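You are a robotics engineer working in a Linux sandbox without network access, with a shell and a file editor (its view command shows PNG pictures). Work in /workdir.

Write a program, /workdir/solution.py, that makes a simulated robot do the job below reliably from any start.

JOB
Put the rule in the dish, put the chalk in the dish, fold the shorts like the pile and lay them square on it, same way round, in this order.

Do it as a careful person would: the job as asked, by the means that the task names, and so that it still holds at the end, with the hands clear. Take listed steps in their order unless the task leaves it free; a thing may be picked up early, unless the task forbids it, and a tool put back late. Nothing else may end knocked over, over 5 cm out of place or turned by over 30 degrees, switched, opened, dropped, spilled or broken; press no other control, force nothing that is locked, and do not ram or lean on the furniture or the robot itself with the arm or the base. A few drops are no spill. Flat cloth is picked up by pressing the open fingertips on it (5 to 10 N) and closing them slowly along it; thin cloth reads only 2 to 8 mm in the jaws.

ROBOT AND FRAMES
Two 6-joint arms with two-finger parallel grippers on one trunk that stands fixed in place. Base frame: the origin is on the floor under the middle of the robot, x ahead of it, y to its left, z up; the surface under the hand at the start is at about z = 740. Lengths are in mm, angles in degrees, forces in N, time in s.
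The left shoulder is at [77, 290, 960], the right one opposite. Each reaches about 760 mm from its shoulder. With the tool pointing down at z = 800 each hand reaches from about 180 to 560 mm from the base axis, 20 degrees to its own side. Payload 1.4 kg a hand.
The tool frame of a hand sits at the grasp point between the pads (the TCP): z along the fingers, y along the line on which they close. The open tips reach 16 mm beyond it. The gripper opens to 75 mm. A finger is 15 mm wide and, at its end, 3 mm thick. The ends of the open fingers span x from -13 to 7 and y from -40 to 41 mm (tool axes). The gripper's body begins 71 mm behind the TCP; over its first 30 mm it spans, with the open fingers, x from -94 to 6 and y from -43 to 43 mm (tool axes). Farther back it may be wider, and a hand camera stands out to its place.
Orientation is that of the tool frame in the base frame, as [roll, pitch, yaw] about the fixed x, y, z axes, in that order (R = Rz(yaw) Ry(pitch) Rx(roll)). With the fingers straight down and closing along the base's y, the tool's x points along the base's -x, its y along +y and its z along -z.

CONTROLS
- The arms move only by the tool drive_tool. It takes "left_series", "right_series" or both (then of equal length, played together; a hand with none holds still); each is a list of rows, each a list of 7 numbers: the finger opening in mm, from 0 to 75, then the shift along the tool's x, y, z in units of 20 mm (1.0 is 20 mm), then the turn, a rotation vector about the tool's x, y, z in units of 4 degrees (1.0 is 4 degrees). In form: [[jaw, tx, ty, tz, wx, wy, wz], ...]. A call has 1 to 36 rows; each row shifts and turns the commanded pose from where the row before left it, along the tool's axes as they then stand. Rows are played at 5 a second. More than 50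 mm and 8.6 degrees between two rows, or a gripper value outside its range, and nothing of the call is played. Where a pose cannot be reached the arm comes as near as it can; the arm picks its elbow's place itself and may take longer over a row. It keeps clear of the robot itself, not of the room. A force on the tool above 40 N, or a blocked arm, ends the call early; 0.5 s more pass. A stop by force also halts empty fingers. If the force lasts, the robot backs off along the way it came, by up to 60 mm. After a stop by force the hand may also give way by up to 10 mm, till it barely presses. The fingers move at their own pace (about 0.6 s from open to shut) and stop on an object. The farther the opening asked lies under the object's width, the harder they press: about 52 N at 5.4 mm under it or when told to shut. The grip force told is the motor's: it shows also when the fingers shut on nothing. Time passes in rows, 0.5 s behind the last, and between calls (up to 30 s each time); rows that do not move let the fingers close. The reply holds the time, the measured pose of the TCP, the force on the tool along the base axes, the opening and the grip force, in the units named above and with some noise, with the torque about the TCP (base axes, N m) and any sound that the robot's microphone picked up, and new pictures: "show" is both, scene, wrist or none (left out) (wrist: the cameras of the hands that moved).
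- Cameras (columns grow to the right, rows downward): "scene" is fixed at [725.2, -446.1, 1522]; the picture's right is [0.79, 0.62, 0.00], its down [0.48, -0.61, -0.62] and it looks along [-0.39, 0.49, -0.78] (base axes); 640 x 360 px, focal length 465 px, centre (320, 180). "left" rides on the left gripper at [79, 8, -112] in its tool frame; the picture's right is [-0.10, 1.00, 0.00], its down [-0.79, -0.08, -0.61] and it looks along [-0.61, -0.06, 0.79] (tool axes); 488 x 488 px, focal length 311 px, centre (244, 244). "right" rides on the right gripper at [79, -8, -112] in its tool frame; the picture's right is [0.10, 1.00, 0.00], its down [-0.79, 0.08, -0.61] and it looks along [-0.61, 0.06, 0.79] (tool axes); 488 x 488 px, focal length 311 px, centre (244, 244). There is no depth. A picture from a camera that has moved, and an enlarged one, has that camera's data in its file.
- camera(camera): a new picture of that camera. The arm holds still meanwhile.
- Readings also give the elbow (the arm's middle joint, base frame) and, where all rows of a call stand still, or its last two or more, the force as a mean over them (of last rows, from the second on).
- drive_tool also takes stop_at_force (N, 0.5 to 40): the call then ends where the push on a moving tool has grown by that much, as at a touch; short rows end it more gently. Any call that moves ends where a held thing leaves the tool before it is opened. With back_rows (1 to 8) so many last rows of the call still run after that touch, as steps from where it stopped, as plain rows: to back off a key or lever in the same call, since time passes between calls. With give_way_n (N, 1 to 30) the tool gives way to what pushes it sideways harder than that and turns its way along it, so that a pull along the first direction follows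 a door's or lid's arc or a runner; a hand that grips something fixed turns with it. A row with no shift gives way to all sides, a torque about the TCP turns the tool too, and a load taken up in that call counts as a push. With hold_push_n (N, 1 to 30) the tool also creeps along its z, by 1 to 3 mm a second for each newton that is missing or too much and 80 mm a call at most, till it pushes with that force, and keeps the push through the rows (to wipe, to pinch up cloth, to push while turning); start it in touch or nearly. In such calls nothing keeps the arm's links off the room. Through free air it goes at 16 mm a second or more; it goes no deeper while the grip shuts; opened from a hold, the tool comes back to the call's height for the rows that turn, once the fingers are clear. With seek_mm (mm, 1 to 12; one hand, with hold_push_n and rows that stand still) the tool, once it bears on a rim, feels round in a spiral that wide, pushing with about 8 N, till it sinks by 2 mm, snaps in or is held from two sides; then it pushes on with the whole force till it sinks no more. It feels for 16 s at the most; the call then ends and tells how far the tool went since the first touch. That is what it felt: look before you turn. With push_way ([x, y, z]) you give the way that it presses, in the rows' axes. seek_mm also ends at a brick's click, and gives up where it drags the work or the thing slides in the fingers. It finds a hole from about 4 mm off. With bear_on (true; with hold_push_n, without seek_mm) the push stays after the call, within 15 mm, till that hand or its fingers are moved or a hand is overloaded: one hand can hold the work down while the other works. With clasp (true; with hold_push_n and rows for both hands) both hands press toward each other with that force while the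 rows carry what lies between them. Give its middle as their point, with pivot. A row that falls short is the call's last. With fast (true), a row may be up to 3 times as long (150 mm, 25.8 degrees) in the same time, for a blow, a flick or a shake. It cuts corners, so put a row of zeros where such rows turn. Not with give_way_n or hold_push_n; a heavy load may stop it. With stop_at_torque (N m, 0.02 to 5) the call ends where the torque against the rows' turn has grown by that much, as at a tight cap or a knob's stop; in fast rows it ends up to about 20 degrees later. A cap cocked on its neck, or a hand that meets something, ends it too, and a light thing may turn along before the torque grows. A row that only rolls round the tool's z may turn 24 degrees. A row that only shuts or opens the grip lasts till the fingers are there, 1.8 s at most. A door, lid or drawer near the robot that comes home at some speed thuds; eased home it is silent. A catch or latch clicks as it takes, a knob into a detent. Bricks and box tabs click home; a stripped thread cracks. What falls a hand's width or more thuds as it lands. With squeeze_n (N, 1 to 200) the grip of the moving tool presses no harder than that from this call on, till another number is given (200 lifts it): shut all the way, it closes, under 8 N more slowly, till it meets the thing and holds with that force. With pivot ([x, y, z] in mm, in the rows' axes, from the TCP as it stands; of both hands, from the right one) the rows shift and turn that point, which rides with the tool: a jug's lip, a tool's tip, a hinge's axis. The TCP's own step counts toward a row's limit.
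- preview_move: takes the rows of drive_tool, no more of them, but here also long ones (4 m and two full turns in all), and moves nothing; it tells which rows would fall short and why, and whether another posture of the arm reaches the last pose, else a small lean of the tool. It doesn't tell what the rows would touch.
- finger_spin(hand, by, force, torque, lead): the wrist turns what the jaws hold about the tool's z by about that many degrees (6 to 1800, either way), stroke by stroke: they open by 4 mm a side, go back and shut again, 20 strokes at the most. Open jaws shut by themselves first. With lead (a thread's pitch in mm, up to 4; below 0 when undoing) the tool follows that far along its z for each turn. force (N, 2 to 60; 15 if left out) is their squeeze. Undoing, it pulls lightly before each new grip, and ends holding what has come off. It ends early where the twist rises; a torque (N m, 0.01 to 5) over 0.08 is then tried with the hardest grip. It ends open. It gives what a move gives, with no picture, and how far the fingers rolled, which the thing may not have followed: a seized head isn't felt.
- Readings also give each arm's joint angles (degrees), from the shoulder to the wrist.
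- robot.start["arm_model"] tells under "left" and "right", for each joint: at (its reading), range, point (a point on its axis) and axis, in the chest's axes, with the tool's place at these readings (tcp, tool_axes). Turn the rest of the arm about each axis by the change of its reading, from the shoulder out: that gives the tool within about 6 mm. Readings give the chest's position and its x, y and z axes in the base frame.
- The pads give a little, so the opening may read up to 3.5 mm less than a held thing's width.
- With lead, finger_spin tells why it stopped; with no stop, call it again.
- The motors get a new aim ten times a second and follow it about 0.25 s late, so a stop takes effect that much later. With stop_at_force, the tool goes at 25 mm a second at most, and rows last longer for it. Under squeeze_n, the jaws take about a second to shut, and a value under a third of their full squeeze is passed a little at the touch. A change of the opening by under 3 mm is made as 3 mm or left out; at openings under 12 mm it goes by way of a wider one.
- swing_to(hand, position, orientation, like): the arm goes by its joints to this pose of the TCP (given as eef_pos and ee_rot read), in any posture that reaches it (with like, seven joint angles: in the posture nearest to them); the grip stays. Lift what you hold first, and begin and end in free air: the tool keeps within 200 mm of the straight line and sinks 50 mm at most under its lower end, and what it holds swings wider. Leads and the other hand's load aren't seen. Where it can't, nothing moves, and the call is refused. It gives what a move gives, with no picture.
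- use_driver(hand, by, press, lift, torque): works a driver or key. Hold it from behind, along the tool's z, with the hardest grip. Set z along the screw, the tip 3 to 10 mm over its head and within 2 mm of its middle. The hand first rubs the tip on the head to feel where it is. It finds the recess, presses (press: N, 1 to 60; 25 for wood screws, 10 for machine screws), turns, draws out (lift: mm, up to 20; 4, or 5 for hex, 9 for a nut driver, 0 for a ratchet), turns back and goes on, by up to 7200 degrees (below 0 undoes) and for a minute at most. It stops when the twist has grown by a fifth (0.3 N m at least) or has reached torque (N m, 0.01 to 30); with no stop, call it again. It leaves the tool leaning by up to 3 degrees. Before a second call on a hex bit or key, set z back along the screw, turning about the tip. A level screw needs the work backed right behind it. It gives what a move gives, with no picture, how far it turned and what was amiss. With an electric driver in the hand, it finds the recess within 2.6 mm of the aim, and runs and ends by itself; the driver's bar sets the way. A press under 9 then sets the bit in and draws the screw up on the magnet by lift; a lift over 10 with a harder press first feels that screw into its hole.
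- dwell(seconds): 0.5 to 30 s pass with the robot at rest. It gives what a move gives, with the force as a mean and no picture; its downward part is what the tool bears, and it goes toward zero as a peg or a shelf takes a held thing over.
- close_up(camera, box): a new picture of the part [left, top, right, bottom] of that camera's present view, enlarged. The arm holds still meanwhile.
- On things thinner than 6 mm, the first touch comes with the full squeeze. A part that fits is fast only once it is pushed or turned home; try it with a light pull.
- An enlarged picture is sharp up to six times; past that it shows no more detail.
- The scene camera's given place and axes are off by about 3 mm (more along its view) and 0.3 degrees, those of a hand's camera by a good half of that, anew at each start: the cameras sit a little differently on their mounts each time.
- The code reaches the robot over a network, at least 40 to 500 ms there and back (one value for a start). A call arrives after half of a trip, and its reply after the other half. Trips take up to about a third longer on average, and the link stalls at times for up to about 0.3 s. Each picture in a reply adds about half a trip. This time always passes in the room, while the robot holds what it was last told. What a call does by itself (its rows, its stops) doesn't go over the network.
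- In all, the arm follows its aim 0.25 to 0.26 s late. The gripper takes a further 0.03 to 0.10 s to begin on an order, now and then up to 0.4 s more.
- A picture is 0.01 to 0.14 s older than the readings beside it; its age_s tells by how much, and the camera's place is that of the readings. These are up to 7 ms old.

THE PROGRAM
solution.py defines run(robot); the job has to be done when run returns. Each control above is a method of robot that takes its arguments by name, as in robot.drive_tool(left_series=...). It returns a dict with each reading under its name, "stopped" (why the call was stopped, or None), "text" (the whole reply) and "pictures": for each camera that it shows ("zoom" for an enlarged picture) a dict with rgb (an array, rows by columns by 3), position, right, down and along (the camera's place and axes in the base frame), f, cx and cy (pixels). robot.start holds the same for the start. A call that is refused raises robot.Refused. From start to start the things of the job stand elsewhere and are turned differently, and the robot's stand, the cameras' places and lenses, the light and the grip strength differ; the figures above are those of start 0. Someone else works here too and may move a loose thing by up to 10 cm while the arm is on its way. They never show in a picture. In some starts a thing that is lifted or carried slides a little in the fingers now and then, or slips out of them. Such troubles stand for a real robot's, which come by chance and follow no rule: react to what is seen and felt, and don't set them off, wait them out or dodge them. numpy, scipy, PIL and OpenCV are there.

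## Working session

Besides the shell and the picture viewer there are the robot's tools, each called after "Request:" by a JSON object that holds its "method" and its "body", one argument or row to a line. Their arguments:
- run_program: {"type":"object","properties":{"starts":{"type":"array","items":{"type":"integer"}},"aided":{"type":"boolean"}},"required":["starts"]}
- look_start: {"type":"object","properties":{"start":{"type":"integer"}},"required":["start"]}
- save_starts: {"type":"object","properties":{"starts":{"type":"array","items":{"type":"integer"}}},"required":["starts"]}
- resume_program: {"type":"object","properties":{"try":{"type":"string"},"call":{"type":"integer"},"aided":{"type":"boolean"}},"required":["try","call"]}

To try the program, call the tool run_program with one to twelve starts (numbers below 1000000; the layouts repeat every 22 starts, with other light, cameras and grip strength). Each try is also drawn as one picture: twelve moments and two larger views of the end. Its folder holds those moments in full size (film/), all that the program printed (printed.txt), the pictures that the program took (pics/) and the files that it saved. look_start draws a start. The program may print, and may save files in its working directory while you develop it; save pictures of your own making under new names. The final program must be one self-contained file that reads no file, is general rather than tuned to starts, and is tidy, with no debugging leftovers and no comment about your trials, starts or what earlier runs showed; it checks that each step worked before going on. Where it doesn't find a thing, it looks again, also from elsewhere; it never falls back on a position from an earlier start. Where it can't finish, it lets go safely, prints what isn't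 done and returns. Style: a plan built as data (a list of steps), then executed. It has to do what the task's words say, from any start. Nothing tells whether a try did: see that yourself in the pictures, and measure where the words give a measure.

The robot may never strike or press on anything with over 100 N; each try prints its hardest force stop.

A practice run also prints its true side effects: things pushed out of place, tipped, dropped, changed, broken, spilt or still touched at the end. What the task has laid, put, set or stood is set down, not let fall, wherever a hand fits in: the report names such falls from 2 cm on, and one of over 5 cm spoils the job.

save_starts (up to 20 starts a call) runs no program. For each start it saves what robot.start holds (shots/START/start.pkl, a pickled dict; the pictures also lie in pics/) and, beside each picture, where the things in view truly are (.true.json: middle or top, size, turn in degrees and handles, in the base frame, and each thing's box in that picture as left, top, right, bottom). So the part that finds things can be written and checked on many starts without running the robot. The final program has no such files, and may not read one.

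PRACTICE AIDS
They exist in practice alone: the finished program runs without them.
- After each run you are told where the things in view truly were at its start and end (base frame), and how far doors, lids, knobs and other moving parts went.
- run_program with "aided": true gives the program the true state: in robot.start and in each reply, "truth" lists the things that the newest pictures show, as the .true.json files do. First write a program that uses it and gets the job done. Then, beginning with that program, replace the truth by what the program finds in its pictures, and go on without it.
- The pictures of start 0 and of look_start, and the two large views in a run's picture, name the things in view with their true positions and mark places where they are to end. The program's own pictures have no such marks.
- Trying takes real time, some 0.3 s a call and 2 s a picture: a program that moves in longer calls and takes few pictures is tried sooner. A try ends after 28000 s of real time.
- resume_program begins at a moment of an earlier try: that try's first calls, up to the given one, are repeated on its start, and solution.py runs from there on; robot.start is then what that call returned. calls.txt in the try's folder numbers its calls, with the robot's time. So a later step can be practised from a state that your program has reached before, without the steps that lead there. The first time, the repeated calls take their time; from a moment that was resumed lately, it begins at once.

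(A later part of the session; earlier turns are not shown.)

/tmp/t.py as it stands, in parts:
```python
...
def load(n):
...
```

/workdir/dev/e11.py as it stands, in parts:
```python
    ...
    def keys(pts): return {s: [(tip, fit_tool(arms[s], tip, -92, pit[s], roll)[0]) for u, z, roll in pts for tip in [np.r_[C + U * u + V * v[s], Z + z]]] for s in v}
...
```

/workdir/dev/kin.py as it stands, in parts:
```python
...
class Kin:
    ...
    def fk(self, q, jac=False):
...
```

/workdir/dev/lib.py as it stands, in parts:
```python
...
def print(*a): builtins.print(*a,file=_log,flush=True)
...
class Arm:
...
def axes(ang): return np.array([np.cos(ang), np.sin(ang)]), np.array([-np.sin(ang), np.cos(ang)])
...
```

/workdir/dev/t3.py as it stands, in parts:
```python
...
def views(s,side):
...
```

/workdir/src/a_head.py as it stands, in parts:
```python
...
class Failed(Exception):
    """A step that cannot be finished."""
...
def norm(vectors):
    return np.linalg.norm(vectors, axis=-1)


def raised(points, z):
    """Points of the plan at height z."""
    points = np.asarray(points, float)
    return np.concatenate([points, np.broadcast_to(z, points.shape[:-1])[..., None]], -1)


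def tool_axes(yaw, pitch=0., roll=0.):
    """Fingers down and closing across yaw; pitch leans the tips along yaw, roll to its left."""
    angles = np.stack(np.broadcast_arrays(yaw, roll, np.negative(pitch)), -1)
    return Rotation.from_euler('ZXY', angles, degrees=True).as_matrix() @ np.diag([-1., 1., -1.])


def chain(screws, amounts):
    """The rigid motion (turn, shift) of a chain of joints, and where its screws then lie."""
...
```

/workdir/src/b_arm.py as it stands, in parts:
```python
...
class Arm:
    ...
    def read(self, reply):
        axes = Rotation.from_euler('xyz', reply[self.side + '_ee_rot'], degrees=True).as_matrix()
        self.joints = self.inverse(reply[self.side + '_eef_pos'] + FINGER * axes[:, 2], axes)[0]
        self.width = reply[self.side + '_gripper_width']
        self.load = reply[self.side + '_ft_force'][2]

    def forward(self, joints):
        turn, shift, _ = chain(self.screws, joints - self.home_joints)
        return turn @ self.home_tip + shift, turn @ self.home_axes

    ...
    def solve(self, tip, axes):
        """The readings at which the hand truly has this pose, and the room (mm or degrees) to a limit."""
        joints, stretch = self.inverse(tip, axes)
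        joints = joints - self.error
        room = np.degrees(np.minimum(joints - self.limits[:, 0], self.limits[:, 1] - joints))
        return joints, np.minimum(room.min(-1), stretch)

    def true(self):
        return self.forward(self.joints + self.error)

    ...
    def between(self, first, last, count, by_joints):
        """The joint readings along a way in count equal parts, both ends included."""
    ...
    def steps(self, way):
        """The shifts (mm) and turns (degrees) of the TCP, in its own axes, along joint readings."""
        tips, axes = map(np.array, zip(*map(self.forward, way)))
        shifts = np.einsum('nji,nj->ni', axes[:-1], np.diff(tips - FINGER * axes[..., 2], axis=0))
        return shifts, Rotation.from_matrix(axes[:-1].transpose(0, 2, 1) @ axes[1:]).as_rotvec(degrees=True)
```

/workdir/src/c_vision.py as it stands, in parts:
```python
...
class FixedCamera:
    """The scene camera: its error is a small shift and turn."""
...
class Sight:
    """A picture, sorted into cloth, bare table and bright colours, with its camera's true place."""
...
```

```bash
cd /workdir; cat > dev/t7.py <<'E'
import pickle,sys,numpy as np
sys.path.insert(0,'dev')
from kin import *
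from scipy.optimize import minimize
np.set_printoptions(precision=2,suppress=True,linewidth=200)
D=pickle.load(open('dev/poses.pkl','rb'))
P0=np.diag([1/9]*3+[1.]*3)
G={}
for d in D:
    if d['na']+d['nb']<60 or d['rms']>2.5: continue
    k=d['k']; pos,R,J,P=k.fk(d['q'],True); cam=pos+R@np.array([79,8 if d['side']=='left' else -8,-112])
    def about(w,c): return np.vstack([np.cross(w.T,cam-c).T*np.pi/180,w])
    sl=lambda v: np.vstack([v,0*v])
    B={'joint123':d['Jc'][:,:3],'joint456':d['Jc'][:,3:],'tcp_tool':about(R,pos),'tcp_base':about(np.eye(3),pos),'tcp_j123':about(J[3:,:3],pos),'tcp_j456':about(J[3:,3:],pos),
       'pos_base':sl(np.eye(3)),'pos_tool':sl(R),'pos_j123':sl(J[:3,:3]*np.pi/180),'pos_j456':sl(J[:3,3:]*np.pi/180),'camrot':about(R,cam)}
    N={'n_pos':sl(np.eye(3)),'n_tcp':about(np.eye(3),pos),'n_joint':d['Jc']}
    H=(d['H']-P0); w,V=np.linalg.eigh(H); b=d['H']@d['x']; ok=w>1e-3
    W=(V[:,ok]*np.sqrt(w[ok])).T; y=(V[:,ok].T@b)/np.sqrt(w[ok])
    G.setdefault((d['s'],d['side']),[]).append((y,{n:W@v for n,v in B.items()},{n:W@v for n,v in N.items()}))
from scipy.linalg import block_diag
data=[]
for g in G.values():
    y=np.concatenate([v[0] for v in g]); K={}
    for n in g[0][1]: A=np.vstack([v[1][n] for v in g]); K[n]=A@A.T
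    for n in g[0][2]: K[n]=block_diag(*[v[2][n]@v[2][n].T for v in g])
    K['obs']=np.eye(len(y)); data.append((y,K))
print(len(data),sum(len(g) for g in G.values()))
def fit(names):
    def f(l):
        s=np.exp(2*l); t=0; g=np.zeros(len(l))
        for y,K in data:
            C=sum(a*K[n] for a,n in zip(s,names)); Ci=np.linalg.inv(C); al=Ci@y
            t+=.5*(y@al+np.linalg.slogdet(C)[1]); M=Ci-np.outer(al,al); g+=[a*(M*K[n]).sum() for a,n in zip(s,names)]
        return t,g
    r=minimize(f,np.zeros(len(names)),jac=True,method='L-BFGS-B',bounds=[(-5,3)]*len(names))
    print(round(r.fun,1),{n:round(float(np.exp(l)),2) for n,l in zip(names,r.x)})
n=['n_pos','n_tcp','n_joint','obs']
fit(['joint123','joint456','pos_tool','camrot']+n)
fit(['tcp_tool','pos_base','pos_tool','camrot']+n)
fit(['tcp_base','pos_base','pos_tool','camrot']+n)
fit(['tcp_j123','tcp_j456','pos_base','pos_tool','camrot']+n)
fit(list(data[0][1]))
E
OMP_NUM_THREADS=1 python3 dev/t7.py
```

```text
44 266
6218.9 {'joint123': 0.53, 'joint456': 1.63, 'pos_tool': 3.96, 'camrot': 0.01, 'n_pos': 3.38, 'n_tcp': 0.97, 'n_joint': 0.01, 'obs': 19.24}
6362.5 {'tcp_tool': 1.66, 'pos_base': 1.23, 'pos_tool': 2.6, 'camrot': 0.01, 'n_pos': 3.57, 'n_tcp': 1.55, 'n_joint': 0.44, 'obs': 15.7}
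6329.7 {'tcp_base': 1.79, 'pos_base': 2.19, 'pos_tool': 1.55, 'camrot': 0.14, 'n_pos': 4.73, 'n_tcp': 1.45, 'n_joint': 0.29, 'obs': 15.36}
6160.1 {'tcp_j123': 1.55, 'tcp_j456': 1.45, 'pos_base': 2.91, 'pos_tool': 0.44, 'camrot': 0.01, 'n_pos': 3.68, 'n_tcp': 0.74, 'n_joint': 0.26, 'obs': 18.92}
6067.7 {'joint123': 0.01, 'joint456': 2.07, 'tcp_tool': 0.01, 'tcp_base': 0.8, 'tcp_j123': 0.07, 'tcp_j456': 0.03, 'pos_base': 7.84, 'pos_tool': 1.48, 'pos_j123': 0.01, 'pos_j456': 0.04, 'camrot': 0.01, 'n_pos': 0.03, 'n_tcp': 0.56, 'n_joint': 0.01, 'obs': 20.09}
```

```bash
cd /workdir; cat > src/d_hands.py <<'E'
# ---------------------------------------------------------------- moving

class Hands:
    """Moves both arms in true poses and takes pictures."""

    def __init__(self, robot):
        self.robot, self.scene = robot, FixedCamera()
        self.arms = {side: Arm(robot.start, side) for side in SIDES}
        self.jaws = {side: 75. for side in SIDES}

    def pose(self, side):
        return Pose(*self.arms[side].true(), self.jaws[side])

    def shifted(self, side, shift=(0, 0, 0), jaw=None):
        pose = self.pose(side)
        return Pose(pose.tip + shift, pose.axes, jaw)

    def look(self, *cameras):
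        return [Sight(self.robot.camera(camera=name)['pictures'][name], self.arms.get(name, self.scene))
                for name in cameras]

    def play(self, rows, **options):
        for first in range(0, len(next(iter(rows.values()))), 36):
            reply = self.robot.drive_tool(**{side + '_series': series[first:first + 36]
                                             for side, series in rows.items()}, **options)
            for arm in self.arms.values():
                arm.read(reply)
            if reply['stopped']:
                break
        return reply['stopped']

    def move(self, keys, step=30., by_joints=False, rest=0, **options):
        """Drives the hands through their lists of key poses, in step. Tells why it stopped early, if so."""
        rows = {side: [] for side in keys}
        last = {side: self.pose(side) for side in keys}
        for goals in zip(*keys.values()):
            goals, count = dict(zip(keys, goals)), 1
            for side, goal in goals.items():
                arm = self.arms[side]
                shifts, turns = arm.steps(arm.between(last[side], goal, 12, by_joints))
                count = max(count, int(np.ceil(12 * max(norm(shifts).max() / step, norm(turns).max() / 7))))
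            for side, goal in goals.items():
                arm = self.arms[side]
                shifts, turns = arm.steps(arm.between(last[side], goal, count, by_joints))
                self.jaws[side] = self.jaws[side] if goal.jaw is None else float(goal.jaw)
                rows[side] += np.c_[np.full(count, self.jaws[side]), shifts / 20, turns / 4].tolist()
            last = goals
        return self.play({side: series + [[self.jaws[side]] + [0.] * 6] * rest for side, series in rows.items()},
                         **options)

    def travel(self, **goals):
        """Swings the hands through free air."""
        if self.move({side: [goal] for side, goal in goals.items()}, 38., by_joints=True):
            raise Failed('a hand was stopped on its way')

    def settle(self, step=30., **goals):
        """Goes straight to the poses, and makes up for what the soft joints stay behind."""
        for _ in range(3):
            self.move({side: [goal] for side, goal in goals.items()}, step)
            if all(norm(self.pose(side).tip - goal.tip) < 2 for side, goal in goals.items()):
                break

    def press(self, side, force, rows=3, **options):
        """Lets the hand sink until it presses down with this force."""
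        way = (-self.pose(side).axes[2]).tolist()
        return self.play({side: [[self.jaws[side]] + [0.] * 6] * rows}, hold_push_n=force, push_way=way, **options)

    def touch(self, side, force):
        for _ in range(6):
            height = self.pose(side).tip[2]
            self.press(side, force)
            if height - self.pose(side).tip[2] < 4:
                return
        raise Failed(f'the {side} hand finds nothing under it')


E
cat > dev/devlib.py <<'E'
import pickle, time, builtins, os
_log=open('my.txt','a')
def print(*a): builtins.print(*a,file=_log,flush=True)
np.set_printoptions(precision=1,suppress=True,linewidth=200)
class Log:
    def __init__(self, robot):
        self.robot = robot; self.start = robot.start; self.Refused = robot.Refused
        self.calls = [('start', {}, robot.start)]; self.last = robot.start
    def __getattr__(self, name):
        f = getattr(self.robot, name)
        def call(**kw):
            t = time.time()
            r = f(**kw)
            r['real'] = time.time() - t
            self.calls.append((name, kw, r))
            if 'left_eef_pos' in r: self.last = r
            if r.get('stopped') or 'out of reach' in r.get('text',''): print('  ! call', len(self.calls)-1, r.get('stopped'), [l for l in r['text'].split('\n') if 'reach' in l])
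            return r
        return call
    def save(self):
        pickle.dump(self.calls, open('log.pkl', 'wb'))
def variant(tag):
    for i in range(100):
        try:
            os.close(os.open(f'/tmp/variant_{tag}_{i}', os.O_CREAT | os.O_EXCL)); return i
        except FileExistsError: pass
def start_no():
    return int(os.getcwd().split('start')[-1].split('_')[0])
E
cat > dev/off.py <<'E'
import pickle,glob,sys,time,os
exec(''.join(open(f).read() for f in sorted(glob.glob('/workdir/src/*.py'))))
np.set_printoptions(precision=1,suppress=True,linewidth=200)
OUT=gaussian_filter1d(np.load('/workdir/dev/outline.npy').astype(float),1.5,axis=0,mode='wrap')
_t=np.roll(OUT,-3,0)-np.roll(OUT,3,0); _t/=norm(_t)[:,None]; ON=np.c_[_t[:,1],-_t[:,0]]; ON*=np.sign((ON*(OUT-OUT.mean(0))).sum())
def spheres(arm,q):
    tip,R=arm.forward(q); P=[]
    m=START['arm_model'][arm.side]; pts=np.array(m['point'])[[0,1,3,4,5,6]]+[0,0,960]
    for i in (1,2,3):
        T,t,_=chain(arm.screws[:i+1],(q-arm.home_joints)[:i+1]); P.append(T@pts[i]+t)
    w=tip+R@arm.wrist; p=tip-16*R[:,2]
    seg=lambda a,b,n:a+(b-a)*np.linspace(0,1,n)[:,None]
    T=lambda x:p+np.array(x,float)@R.T
    parts=[(seg(P[0],P[1],7),60),(seg(P[1],P[2],7),55),(seg(P[2],w,3),70),(T([[-44,0,-130]]),55),(T([[-66,0,-90],[-22,0,-90]]),48),(T([[82,0,-120]]),35),(T([[35,0,-125]]),20),(T([[0,0,0],[-10,0,-40]]),22)]
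    return np.vstack([a for a,_ in parts]),np.concatenate([[r]*len(a) for a,r in parts])
def gap(arms,ql,qr):
    (a,ra),(b,rb)=spheres(arms['left'],ql),spheres(arms['right'],qr)
    return (norm(a[:,None]-b[None])-ra[:,None]-rb[None]).min()
START=pickle.load(open('/workdir/shots/0/start.pkl','rb'))
def camera_of(side,tip,R):
    s=1 if side=='left' else -1
    pos=tip+R@np.array([79,8*s,-128.]); ax=R@np.array([[-.1*s,1,0],[-.79,-.08*s,-.61],[-.61,-.06*s,.79]]).T
    return pos,ax
def visible(side,tip,R,P):
    pos,ax=camera_of(side,tip,R); c=(P-pos)@ax; uv=244+311*c[:,:2]/np.maximum(c[:,2:],1)
    ok=(c[:,2]>10)&(uv[:,0]>8)&(uv[:,0]<480)&(uv[:,1]>8)&((uv[:,1]<195)|((abs(uv[:,0]-244)<60)&(uv[:,1]<335))|((abs(uv[:,0]-244)>100)&(uv[:,1]<195+(abs(uv[:,0]-244)-100)*1.1)))
    return ok,pos
E
cat > /tmp/t.py <<'E'
exec(open('dev/off.py').read())
rng=np.random.default_rng(0); arms={s:Arm(START,s) for s in SIDES}
P=raised(OUT[::8],744); N=ON[::8]
res={}
for side,arm in arms.items():
    C=[]
    n=40000
    tips=np.c_[rng.uniform(250,700,n),rng.uniform(-650,350,n),rng.uniform(830,1100,n)].round(-1); ang=np.c_[rng.uniform(-170,130,n),rng.uniform(-40,45,n),rng.uniform(-50,50,n)]; ang=(ang/5).round()*5
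    R=tool_axes(*ang.T); q,room=arm.solve(tips,R)
    for i in np.where(room>12)[0]:
        ok,pos=visible(side,tips[i],R[i],P)
        if pos[0]<230 and pos[2]<950 or pos[0]<170: continue
        sl=((P[:,:2]-pos[:2])*N).sum(1)/(pos[2]-744); dist=norm(P-pos); ok&=abs(sl)<1.8
        if ok.sum()<25: continue
        m=raised(N,sl)[ok]; J=np.c_[m,np.cross(P[ok]-tips[i],m)*np.pi/180]/np.sqrt(1+(dist[ok]/311*.6)**2*(1+sl[ok]**2)+(2.5*sl[ok])**2)[:,None]
        Cv=np.linalg.inv(J.T@J/4+np.eye(6)*1e-3); sd=np.sqrt(np.diag(Cv))
        if norm(sd[:3])<3.2: C.append((i,norm(sd[:3]),norm(sd[3:])))
    idx=np.array([c[0] for c in C]); print(side,len(C))
    F=np.degrees(q[idx])/[25,20,25,30,25,50]; sel=[int(np.argmin([c[1] for c in C]))]
    while len(sel)<14: sel.append(int(np.min(norm(F[:,None]-F[sel][None]),1).argmax()))
    order=[sel[0]]; rest=sel[1:]
    while rest: j=min(rest,key=lambda j:abs(q[idx[j]]-q[idx[order[-1]]]).max()); order.append(j); rest.remove(j)
    res[side]=[[*tips[idx[j]].astype(int).tolist(),*ang[idx[j]].astype(int).tolist()] for j in order]
    for j in order: print(tips[idx[j]],ang[idx[j]],np.degrees(q[idx[j]]).round(),np.round(C[j][1:],2))
print(res)
E
python3 /tmp/t.py
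```

```text
left 39
[310.  20. 840.] [-50.  40. -30.] [ 32.  13. 134.  -3.  56.   5.] [2.3 0.5]
[380. -30. 900.] [-45.  25. -20.] [37. 29. 86. 41. 69.  2.] [2.8 0.5]
[ 330. -100.  930.] [-45.  15.  -5.] [54. 45. 50. 70. 88. 10.] [3.1 0.5]
[310. -50. 960.] [-60.  15.  30.] [ 67.  31.  70.  65. 121.  -1.] [2.8 0.5]
[ 250.  -10. 1070.] [-125.  -10.   40.] [ 80.   3.  90.  63. 125. -49.] [2.9 0.3]
[250.  80. 990.] [-150.  -35.   45.] [ 84. -18. 137.  33. 139. -64.] [3.1 0.4]
[ 350.   80. 1040.] [-155.  -25.   40.] [  52.  -20.  124.   32.  106. -100.] [3.2 0.4]
[ 300.  -60. 1010.] [-165.  -10.   25.] [  64.    8.   93.   52.   95. -100.] [3.1 0.5]
[310.  70. 890.] [-90.  30.  30.] [ 48. -12. 143.   7.  89. -50.] [2.8 0.5]
[ 310.   40. 1080.] [ 30. -15. -35.] [25.  4. 86. 69. 58. 57.] [3.  0.4]
[ 360. -110. 1020.] [ 40. -25. -25.] [39. 37. 54. 68. 61. 79.] [3.  0.5]
[ 290. -150.  850.] [ 35.   5. -10.] [60. 46. 67. 58. 96. 95.] [3.  1.1]
[ 270. -110.  970.] [ 45. -20. -20.] [51. 19. 90. 49. 72. 96.] [2.8 0.5]
[ 280.  -10. 1000.] [ 60. -35. -45.] [ 34. -12. 134.  11.  58.  93.] [2.4 0.4]
right 51
[ 280. -360.  950.] [-10.  -0.  20.] [-27.   5. 106.  76.  71. -18.] [2.1 0.4]
[ 300. -240.  880.] [ 80.  10. -15.] [ 22. -16. 139.  39.  89. -59.] [3.1 0.8]
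[ 330. -210.  860.] [ 90. -35. -25.] [ 47.  26. 116.  52. 130. -30.] [2.8 0.8]
[ 260. -170.  890.] [110. -20. -45.] [ 72.  -9. 148.  29. 137. -35.] [2.9 0.7]
[ 340. -260.  960.] [125. -40. -15.] [ 41. -10. 132.  48. 131. -82.] [3.1 0.6]
[ 290. -400.  990.] [ 50.  15. -20.] [-19. -25. 121.  60.  83. -70.] [2.6 0.4]
[ 330. -480.  920.] [ 55.  15. -10.] [-34.   2. 112.  56.  75. -89.] [2.8 0.5]
[ 280. -160.  950.] [20.  5.  5.] [ 28.   1. 106.  67.  86.   9.] [3.1 0.6]
[ 310. -250. 1040.] [-50.   5.  25.] [ -6. -18. 107.  70.  76.  48.] [3.1 0.5]
[ 290. -160.  950.] [-40.  20.  10.] [ 34. -13. 120.  58. 106.  73.] [2.5 0.5]
[ 360. -250.  880.] [-70.  20. -15.] [ 14.  23.  97.  73. 111.  84.] [3.2 0.8]
[260. -20. 880.] [ -5.   5. -15.] [ 55.  33.  81.  76. 102.  60.] [3.2 0.8]
[ 380. -230.  860.] [-70. -35.  15.] [-12.  29. 108.  52.  53.  50.] [3.1 0.9]
[ 330. -320.  900.] [-105.  -10.   35.] [-23. -29. 153.  22.  75.  83.] [2.9 0.7]
{'left': [[310, 20, 840, -50, 40, -30], [380, -30, 900, -45, 25, -20], [330, -100, 930, -45, 15, -5], [310, -50, 960, -60, 15, 30], [250, -10, 1070, -125, -10, 40], [250, 80, 990, -150, -35, 45], [350, 80, 1040, -155, -25, 40], [300, -60, 1010, -165, -10, 25], [310, 70, 890, -90, 30, 30], [310, 40, 1080, 30, -15, -35], [360, -110, 1020, 40, -25, -25], [290, -150, 850, 35, 5, -10], [270, -110, 970, 45, -20, -20], [280, -10, 1000, 60, -35, -45]], 'right': [[280, -360, 950, -10, 0, 20], [300, -240, 880, 80, 10, -15], [330, -210, 860, 90, -35, -25], [260, -170, 890, 110, -20, -45], [340, -260, 960, 125, -40, -15], [290, -400, 990, 50, 15, -20], [330, -480, 920, 55, 15, -10], [280, -160, 950, 20, 5, 5], [310, -250, 1040, -50, 5, 25], [290, -160, 950, -40, 20, 10], [360, -250, 880, -70, 20, -15], [260, -20, 880, -5, 5, -15], [380, -230, 860, -70, -35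, 15], [330, -320, 900, -105, -10, 35]]}
```

```bash
cd /workdir; sed -i 's/if norm(sd\[:3\])<3.2:/if norm(sd[:3])<(4 if tips[i,0]<380 else 8 if tips[i,0]<480 else 16):/; s/len(sel)<14/len(sel)<20/; s/F=np.degrees(q\[idx\])\/\[25,20,25,30,25,50\]/F=np.degrees(q[idx])\/[20,15,20,35,35,60]/' /tmp/t.py; cat >> /tmp/t.py <<'E'
park={'left':[260,380,1000,10,0,0],'right':[250,-600,970,-50,0,0]}
Q=lambda s,v:arms[s].solve(np.array(v[:3],float),tool_axes(*v[3:]))[0]
for s,o in (('left','right'),('right','left')):
    V=[park[s]]+res[s]+[park[s]]
    for a,b in zip(V,V[1:]):
        qs=np.linspace(Q(s,a),Q(s,b),12); lo=[];g=[]
        for q in qs:
            c,r=spheres(arms[s],q); lo.append((c[-8:,2]-r[-8:]-np.where(c[-8:,0]-r[-8:]<165,855,770)).min()); g.append(gap(arms,*([q,Q(o,park[o])] if s=='left' else [Q(o,park[o]),q])))
        print(s,int(min(lo)),int(min(g)),end='; ')
pickle.dump((res,park),open('dev/views.pkl','wb'))
E
python3 /tmp/t.py
```

```text
left 465
[310.  20. 840.] [-50.  40. -30.] [ 32.  13. 134.  -3.  56.   5.] [2.3 0.5]
[270.   0. 980.] [-65.  30.  15.] [ 62.  -1. 106.  43. 101. -10.] [3.9 0.6]
[ 290.  -40. 1070.] [-65.  25.  30.] [ 69.  17.  67.  69. 119.  -9.] [3.4 0.4]
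[440. -40. 940.] [-50.  15.  40.] [ 55.  54.  40.  71. 130.  -5.] [6.5 1.1]
[ 480.  300. 1020.] [-40.  35. -10.] [-10.  23.  67.  72.  58. -42.] [12.5  1. ]
[510. 180. 890.] [  0.   0. -45.] [-1. 58. 48. 75. 45. -1.] [10.5  1.2]
[ 290.   30. 1040.] [ 25. -35. -45.] [22. 15. 91. 70. 35. 34.] [3.6 0.4]
[ 300. -150. 1090.] [ 15.  -5. -40.] [50. 28. 54. 62. 70. 70.] [3.7 0.5]
[ 260.   10. 1070.] [ 50. -15. -30.] [ 41. -10. 101.  59.  75.  91.] [3.7 0.5]
[ 380. -160.  890.] [ 25.  20. -40.] [ 55.  31.  96.  11. 104.  82.] [5.9 1.3]
[ 510. -140.  940.] [ 60. -40. -50.] [31. 51. 69. 10. 50. 90.] [9.8 1.5]
[260. 160. 930.] [-85.  30.  25.] [ 38. -39. 146.  35.  83. -51.] [3.5 0.5]
[490. 220. 970.] [-75.  45.  30.] [  1.   3. 114.  21.  54. -73.] [9.4 0.9]
[560.  70. 870.] [-115.   30.   40.] [ 18.  34.  96.  14.  55. -97.] [8.1 0.7]
[ 380.  160. 1060.] [-130.   -5.   30.] [ 31. -12. 102.  59.  91. -98.] [3.9 0.4]
[ 450.  110. 1060.] [-130.    5.   25.] [  27.   14.   72.   71.   80. -102.] [3.4 0.4]
[520. -10. 970.] [-130.   25.   25.] [  29.   48.   40.   73.   61. -102.] [5.8 0.8]
[430. -40. 920.] [-145.  -35.   35.] [ 59.  30.  98.  19. 127. -85.] [5.2 0.9]
[ 260.  110. 1070.] [-135.  -20.   45.] [ 75. -26. 119.  56. 129. -63.] [3.7 0.4]
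[300. 250. 990.] [-95.  30.  25.] [ -3. -29. 125.  63.  57. -99.] [3.9 0.4]
right 551
[ 280. -360.  950.] [-10.  -0.  20.] [-27.   5. 106.  76.  71. -18.] [2.1 0.4]
[ 290. -310.  980.] [ 75.  15. -20.] [  1. -30. 126.  61.  81. -75.] [3.8 0.6]
[ 410. -380.  940.] [ 90. -25. -25.] [  7.   1. 122.  36. 118. -83.] [6.6 1.3]
[400. -90. 950.] [130. -10. -10.] [ 43.  18.  90.  62. 100. -87.] [6.4 1.4]
[ 520. -210.  870.] [90.  5. -0.] [ 14.  50.  55.  75.  85. -76.] [4.4 1.1]
[ 510. -380. 1060.] [ 95.  10. -30.] [ -12.   15.   71.   67.   72. -106.] [6.1 0.8]
[ 540. -560.  850.] [ 60.  45. -20.] [ -40.   55.   58.   57.   42. -103.] [9.  1.8]
[ 510. -510.  870.] [ 60.  45. -40.] [-38.  28. 109.  10.  40. -99.] [7.3 1.2]
[ 390. -230.  910.] [ 90.  25. -50.] [ 10. -23. 158.  -7.  73. -83.] [4.8 1.1]
[ 250. -220.  900.] [120. -20. -35.] [ 64. -33. 156.  38. 126. -55.] [3.5 0.8]
[ 250. -160.  940.] [110. -35. -35.] [ 73.   7. 123.  65. 136. -19.] [3.7 0.6]
[260. -20. 880.] [ -5.   5. -15.] [ 55.  33.  81.  76. 102.  60.] [3.2 0.8]
[520. -90. 860.] [-65.  25.   5.] [ 29.  54.  49.  74. 115.  94.] [5.5 1.2]
[ 500. -220.  980.] [-80.  -0.  15.] [ 4. 25. 72. 68. 88. 84.] [4.7 0.8]
[ 310. -140. 1030.] [-50.  10.  15.] [29. -8. 98. 73. 97. 79.] [2.8 0.4]
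[ 350. -300. 1010.] [-110.  -10.   20.] [-14. -18. 115.  62.  82.  96.] [3.9 0.7]
[ 350. -260.  960.] [-115.  -20.   40.] [ -4. -39. 150.  25.  84. 106.] [3.9 0.7]
[ 390. -310.  850.] [-120.  -35.   15.] [-27.   9. 140.  13.  56.  94.] [6.1 1.3]
[ 460. -500.  890.] [-135.  -25.   -5.] [-42.  41.  73.  69.  65.  94.] [7.9 1.8]
[380. -20. 860.] [-45.  35.  35.] [ 52.  14. 126.  10. 129.  97.] [7.3 1.7]
{'left': [[310, 20, 840, -50, 40, -30], [270, 0, 980, -65, 30, 15], [290, -40, 1070, -65, 25, 30], [440, -40, 940, -50, 15, 40], [480, 300, 1020, -40, 35, -10], [510, 180, 890, 0, 0, -45], [290, 30, 1040, 25, -35, -45], [300, -150, 1090, 15, -5, -40], [260, 10, 1070, 50, -15, -30], [380, -160, 890, 25, 20, -40], [510, -140, 940, 60, -40, -50], [260, 160, 930, -85, 30, 25], [490, 220, 970, -75, 45, 30], [560, 70, 870, -115, 30, 40], [380, 160, 1060, -130, -5, 30], [450, 110, 1060, -130, 5, 25], [520, -10, 970, -130, 25, 25], [430, -40, 920, -145, -35, 35], [260, 110, 1070, -135, -20, 45], [300, 250, 990, -95, 30, 25]], 'right': [[280, -360, 950, -10, 0, 20], [290, -310, 980, 75, 15, -20], [410, -380, 940, 90, -25, -25], [400, -90, 950, 130, -10, -10], [520, -210, 870, 90, 5, 0], [510, -380, 1060, 95, 10, -30], [540, -560, 850, 60, 45, -20], [510, -510, 870, 60, 45, -40], [390, -230, 910, 90, 25, -50], [250, -220, 900, 120, -20, -35], [250, -160, 940, 110, -35, -35], [260, -20, 880, -5, 5, -15], [520, -90, 860, -65, 25, 5], [500, -220, 980, -80, 0, 15], [310, -140, 1030, -50, 10, 15], [350, -300, 1010, -110, -10, 20], [350, -260, 960, -115, -20, 40], [390, -310, 850, -120, -35, 15], [460, -500, 890, -135, -25, -5], [380, -20, 860, -45, 35, 35]]}
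left 58 353; left 58 261; left 164 228; left 159 201; left 159 218; left 109 497; left 109 350; left 256 219; left 291 219; left 109 140; left 109 140; left 140 318; left 140 386; left 88 479; left 88 423; left 281 427; left 191 417; left 135 201; left 138 201; left 199 328; left 193 497; right 173 495; right 173 475; right 161 479; right 161 304; right 93 304; right 93 462; right 68 490; right 68 499; right 86 457; right 58 353; right 60 216; right 77 193; right 82 203; right 82 336; right 203 316; right 232 316; right 154 438; right 70 438; right 70 495; right 61 212; right 78 212; 
```

```bash
cd /workdir; cat > dev/mk.sh <<'E'
#!/bin/bash
cd /workdir; rm -f /tmp/variant_*; cat src/*.py dev/devlib.py "$@" > solution.py; python3 -m py_compile solution.py; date
E
cat > dev/e13.py <<'E'
def run(robot):
    robot = Log(robot)
    try:
        h = Hands(robot); res, park = pickle.load(open('/workdir/dev/views.pkl', 'rb'))
        P = lambda v: Pose(np.array(v[:3], float), tool_axes(*v[3:]), 75.)
        h.travel(**{s: P(park[s]) for s in SIDES})
        for box in ([0, 0, 320, 180], [320, 0, 640, 180], [0, 180, 320, 360], [320, 180, 640, 360]): robot.close_up(camera='scene', box=box)
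        h.look('scene')
        for s in SIDES:
            for v in res[s] + [park[s]]:
                h.travel(**{s: P(v)}); h.look(s)
                print(s, v, h.pose(s).tip - v[:3])
    finally: robot.save()
E
dev/mk.sh dev/e13.py
```

```text
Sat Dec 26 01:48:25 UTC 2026
```

Request:
{"method": "run_program", "body": {
  "starts": [0,1,2,4,15,16,20,21],
  "aided": true
}}

```text
start 0: the program ran to its end; ended at 113 s after 90 calls; force stops 0; side effects: none; picture: runs/027_start0/film.png
truly, at the start (base frame, mm): rule middle [520.0, 260.0, 751.0], turned 97.0 degrees; crew dish top [311.0, 161.0, 744.0], turned -105.0 degrees; chalk middle [643.0, 185.0, 751.0], turned -4.0 degrees; work shorts middle [468.0, -260.0, 743.0], its own corners (two of the hem, then the upper outer ends) [[259.0, 77.0, 746.0], [203.0, -555.0, 746.0], [691.0, -479.0, 747.0], [725.0, -87.0, 751.0]], the middle of its top edge [709.0, -281.0, 742.0], 100% lying open; dish middle [311.0, 161.0, 754.0], turned -105.0 degrees
truly, at the end (base frame, mm): rule middle [520.0, 260.0, 751.0], turned 97.0 degrees; crew dish top [311.0, 161.0, 744.0], turned -105.0 degrees; chalk middle [643.0, 185.0, 751.0], turned -4.0 degrees; work shorts middle [468.0, -260.0, 743.0], its own corners (two of the hem, then the upper outer ends) [[259.0, 77.0, 746.0], [203.0, -555.0, 746.0], [691.0, -479.0, 747.0], [725.0, -87.0, 751.0]], the middle of its top edge [709.0, -281.0, 742.0], 100% lying open; folded shorts middle [391.0, -780.0, 764.0], turned -86.0 degrees; folded shorts middle [372.0, -780.0, 748.0], turned -88.0 degrees; dish middle [311.0, 161.0, 754.0], turned -105.0 degrees

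start 1: the program ran to its end; ended at 123 s after 90 calls; force stops 0; side effects: none; picture: runs/027_start1/film.png
truly, at the start (base frame, mm): rule middle [445.0, 168.0, 751.0], turned -75.0 degrees; crew dish top [302.0, 200.0, 744.0], turned -68.0 degrees; chalk middle [596.0, 211.0, 751.0], turned 155.0 degrees; work shorts middle [468.0, -260.0, 743.0], its own corners (two of the hem, then the upper outer ends) [[259.0, 77.0, 746.0], [203.0, -555.0, 746.0], [691.0, -479.0, 747.0], [725.0, -87.0, 751.0]], the middle of its top edge [709.0, -281.0, 742.0], 100% lying open; dish middle [302.0, 200.0, 754.0], turned -68.0 degrees
truly, at the end (base frame, mm): rule middle [445.0, 168.0, 751.0], turned -75.0 degrees; crew dish top [302.0, 200.0, 744.0], turned -68.0 degrees; chalk middle [596.0, 211.0, 751.0], turned 155.0 degrees; work shorts middle [468.0, -260.0, 743.0], its own corners (two of the hem, then the upper outer ends) [[259.0, 77.0, 746.0], [203.0, -555.0, 746.0], [691.0, -479.0, 747.0], [725.0, -87.0, 751.0]], the middle of its top edge [709.0, -281.0, 742.0], 100% lying open; dish middle [302.0, 200.0, 754.0], turned -68.0 degrees; folded shorts middle [454.0, -746.0, 764.0], turned -94.0 degrees; folded shorts middle [433.0, -741.0, 748.0], turned -96.0 degrees

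start 2: the program ran to its end; ended at 118 s after 90 calls; force stops 0; side effects: none; picture: runs/027_start2/film.png
truly, at the start (base frame, mm): rule middle [495.0, 193.0, 751.0], turned -60.0 degrees; crew dish top [293.0, 205.0, 744.0], turned -95.0 degrees; chalk middle [626.0, 181.0, 751.0], turned 99.0 degrees; work shorts middle [468.0, -260.0, 743.0], its own corners (two of the hem, then the upper outer ends) [[259.0, 77.0, 746.0], [203.0, -555.0, 746.0], [691.0, -479.0, 747.0], [725.0, -87.0, 751.0]], the middle of its top edge [709.0, -281.0, 742.0], 100% lying open; dish middle [293.0, 205.0, 754.0], turned -95.0 degrees
truly, at the end (base frame, mm): rule middle [495.0, 193.0, 751.0], turned -60.0 degrees; crew dish top [293.0, 205.0, 744.0], turned -95.0 degrees; chalk middle [626.0, 181.0, 751.0], turned 99.0 degrees; work shorts middle [468.0, -260.0, 743.0], its own corners (two of the hem, then the upper outer ends) [[259.0, 77.0, 746.0], [203.0, -555.0, 746.0], [691.0, -479.0, 747.0], [725.0, -87.0, 751.0]], the middle of its top edge [709.0, -281.0, 742.0], 100% lying open; dish middle [293.0, 205.0, 754.0], turned -95.0 degrees; folded shorts middle [474.0, -753.0, 764.0], turned -83.0 degrees; folded shorts middle [456.0, -753.0, 748.0], turned -86.0 degrees

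start 4: the program ran to its end; ended at 132 s after 90 calls; force stops 0; side effects: none; picture: runs/027_start4/film.png
truly, at the start (base frame, mm): rule middle [508.0, 259.0, 751.0], turned -159.0 degrees; crew dish top [315.0, 178.0, 744.0], turned -119.0 degrees; chalk middle [603.0, 122.0, 751.0], turned -26.0 degrees; work shorts middle [468.0, -260.0, 743.0], its own corners (two of the hem, then the upper outer ends) [[259.0, 77.0, 746.0], [203.0, -555.0, 746.0], [691.0, -479.0, 747.0], [725.0, -87.0, 751.0]], the middle of its top edge [709.0, -281.0, 742.0], 100% lying open; dish middle [315.0, 178.0, 754.0], turned -119.0 degrees
truly, at the end (base frame, mm): rule middle [508.0, 259.0, 751.0], turned -159.0 degrees; crew dish top [315.0, 178.0, 744.0], turned -119.0 degrees; chalk middle [603.0, 122.0, 751.0], turned -26.0 degrees; work shorts middle [468.0, -260.0, 743.0], its own corners (two of the hem, then the upper outer ends) [[259.0, 77.0, 746.0], [203.0, -555.0, 746.0], [691.0, -479.0, 747.0], [725.0, -87.0, 751.0]], the middle of its top edge [709.0, -281.0, 742.0], 100% lying open; dish middle [315.0, 178.0, 754.0], turned -119.0 degrees; folded shorts middle [429.0, -788.0, 764.0], turned -95.0 degrees; folded shorts middle [410.0, -781.0, 748.0], turned -98.0 degrees

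start 15: the program ran to its end; ended at 123 s after 90 calls; force stops 0; side effects: none; picture: runs/027_start15/film.png
truly, at the start (base frame, mm): rule middle [545.0, 255.0, 751.0], turned 124.0 degrees; crew dish top [301.0, 183.0, 744.0], turned -90.0 degrees; chalk middle [520.0, 63.0, 751.0], turned -24.0 degrees; work shorts middle [468.0, -260.0, 743.0], its own corners (two of the hem, then the upper outer ends) [[259.0, 77.0, 746.0], [203.0, -555.0, 746.0], [691.0, -479.0, 747.0], [725.0, -87.0, 751.0]], the middle of its top edge [709.0, -281.0, 742.0], 100% lying open; dish middle [301.0, 183.0, 754.0], turned -90.0 degrees
truly, at the end (base frame, mm): rule middle [545.0, 255.0, 751.0], turned 124.0 degrees; crew dish top [301.0, 183.0, 744.0], turned -90.0 degrees; chalk middle [520.0, 63.0, 751.0], turned -24.0 degrees; work shorts middle [468.0, -260.0, 743.0], its own corners (two of the hem, then the upper outer ends) [[259.0, 77.0, 746.0], [203.0, -555.0, 746.0], [691.0, -479.0, 747.0], [725.0, -87.0, 751.0]], the middle of its top edge [709.0, -281.0, 742.0], 100% lying open; dish middle [301.0, 183.0, 754.0], turned -90.0 degrees; folded shorts middle [430.0, -796.0, 764.0], turned -89.0 degrees; folded shorts middle [410.0, -799.0, 748.0], turned -91.0 degrees

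start 16: the program ran to its end; ended at 134 s after 90 calls; force stops 0; side effects: none; picture: runs/027_start16/film.png
truly, at the start (base frame, mm): rule middle [488.0, 181.0, 751.0], turned 59.0 degrees; crew dish top [339.0, 175.0, 744.0], turned -100.0 degrees; chalk middle [604.0, 141.0, 751.0], turned 16.0 degrees; work shorts middle [468.0, -260.0, 743.0], its own corners (two of the hem, then the upper outer ends) [[259.0, 77.0, 746.0], [203.0, -555.0, 746.0], [691.0, -479.0, 747.0], [725.0, -87.0, 751.0]], the middle of its top edge [709.0, -281.0, 742.0], 100% lying open; dish middle [339.0, 175.0, 754.0], turned -100.0 degrees
truly, at the end (base frame, mm): rule middle [488.0, 181.0, 751.0], turned 59.0 degrees; crew dish top [339.0, 175.0, 744.0], turned -100.0 degrees; chalk middle [604.0, 141.0, 751.0], turned 16.0 degrees; work shorts middle [468.0, -260.0, 743.0], its own corners (two of the hem, then the upper outer ends) [[259.0, 77.0, 746.0], [203.0, -555.0, 746.0], [691.0, -479.0, 747.0], [725.0, -87.0, 751.0]], the middle of its top edge [709.0, -281.0, 742.0], 100% lying open; dish middle [339.0, 175.0, 754.0], turned -100.0 degrees; folded shorts middle [456.0, -772.0, 764.0], turned -96.0 degrees; folded shorts middle [438.0, -764.0, 748.0], turned -99.0 degrees

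start 20: the program ran to its end; ended at 143 s after 90 calls; force stops 0; side effects: none; picture: runs/027_start20/film.png
truly, at the start (base frame, mm): rule middle [494.0, 129.0, 751.0], turned -135.0 degrees; crew dish top [318.0, 181.0, 744.0], turned -79.0 degrees; chalk middle [597.0, 140.0, 751.0], turned -81.0 degrees; work shorts middle [468.0, -260.0, 743.0], its own corners (two of the hem, then the upper outer ends) [[259.0, 77.0, 746.0], [203.0, -555.0, 746.0], [691.0, -479.0, 747.0], [725.0, -87.0, 751.0]], the middle of its top edge [709.0, -281.0, 742.0], 100% lying open; dish middle [318.0, 181.0, 754.0], turned -79.0 degrees
truly, at the end (base frame, mm): rule middle [494.0, 129.0, 751.0], turned -135.0 degrees; crew dish top [318.0, 181.0, 744.0], turned -79.0 degrees; chalk middle [597.0, 140.0, 751.0], turned -81.0 degrees; work shorts middle [468.0, -260.0, 743.0], its own corners (two of the hem, then the upper outer ends) [[259.0, 77.0, 746.0], [203.0, -555.0, 746.0], [691.0, -479.0, 747.0], [725.0, -87.0, 751.0]], the middle of its top edge [709.0, -281.0, 742.0], 100% lying open; dish middle [318.0, 181.0, 754.0], turned -79.0 degrees; folded shorts middle [409.0, -797.0, 764.0], turned -88.0 degrees; folded shorts middle [390.0, -800.0, 748.0], turned -91.0 degrees

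start 21: the program ran to its end; ended at 134 s after 90 calls; force stops 0; side effects: none; picture: runs/027_start21/film.png
truly, at the start (base frame, mm): rule middle [522.0, 95.0, 751.0], turned 63.0 degrees; crew dish top [313.0, 167.0, 744.0], turned -86.0 degrees; chalk middle [537.0, 212.0, 751.0], turned -61.0 degrees; work shorts middle [468.0, -260.0, 743.0], its own corners (two of the hem, then the upper outer ends) [[259.0, 77.0, 746.0], [203.0, -555.0, 746.0], [691.0, -479.0, 747.0], [725.0, -87.0, 751.0]], the middle of its top edge [709.0, -281.0, 742.0], 100% lying open; dish middle [313.0, 167.0, 754.0], turned -86.0 degrees
truly, at the end (base frame, mm): rule middle [522.0, 95.0, 751.0], turned 63.0 degrees; crew dish top [313.0, 167.0, 744.0], turned -86.0 degrees; chalk middle [537.0, 212.0, 751.0], turned -61.0 degrees; work shorts middle [468.0, -260.0, 743.0], its own corners (two of the hem, then the upper outer ends) [[259.0, 77.0, 746.0], [203.0, -555.0, 746.0], [691.0, -479.0, 747.0], [725.0, -87.0, 751.0]], the middle of its top edge [709.0, -281.0, 742.0], 100% lying open; dish middle [313.0, 167.0, 754.0], turned -86.0 degrees; folded shorts middle [460.0, -787.0, 764.0], turned -85.0 degrees; folded shorts middle [442.0, -787.0, 748.0], turned -88.0 degrees
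```

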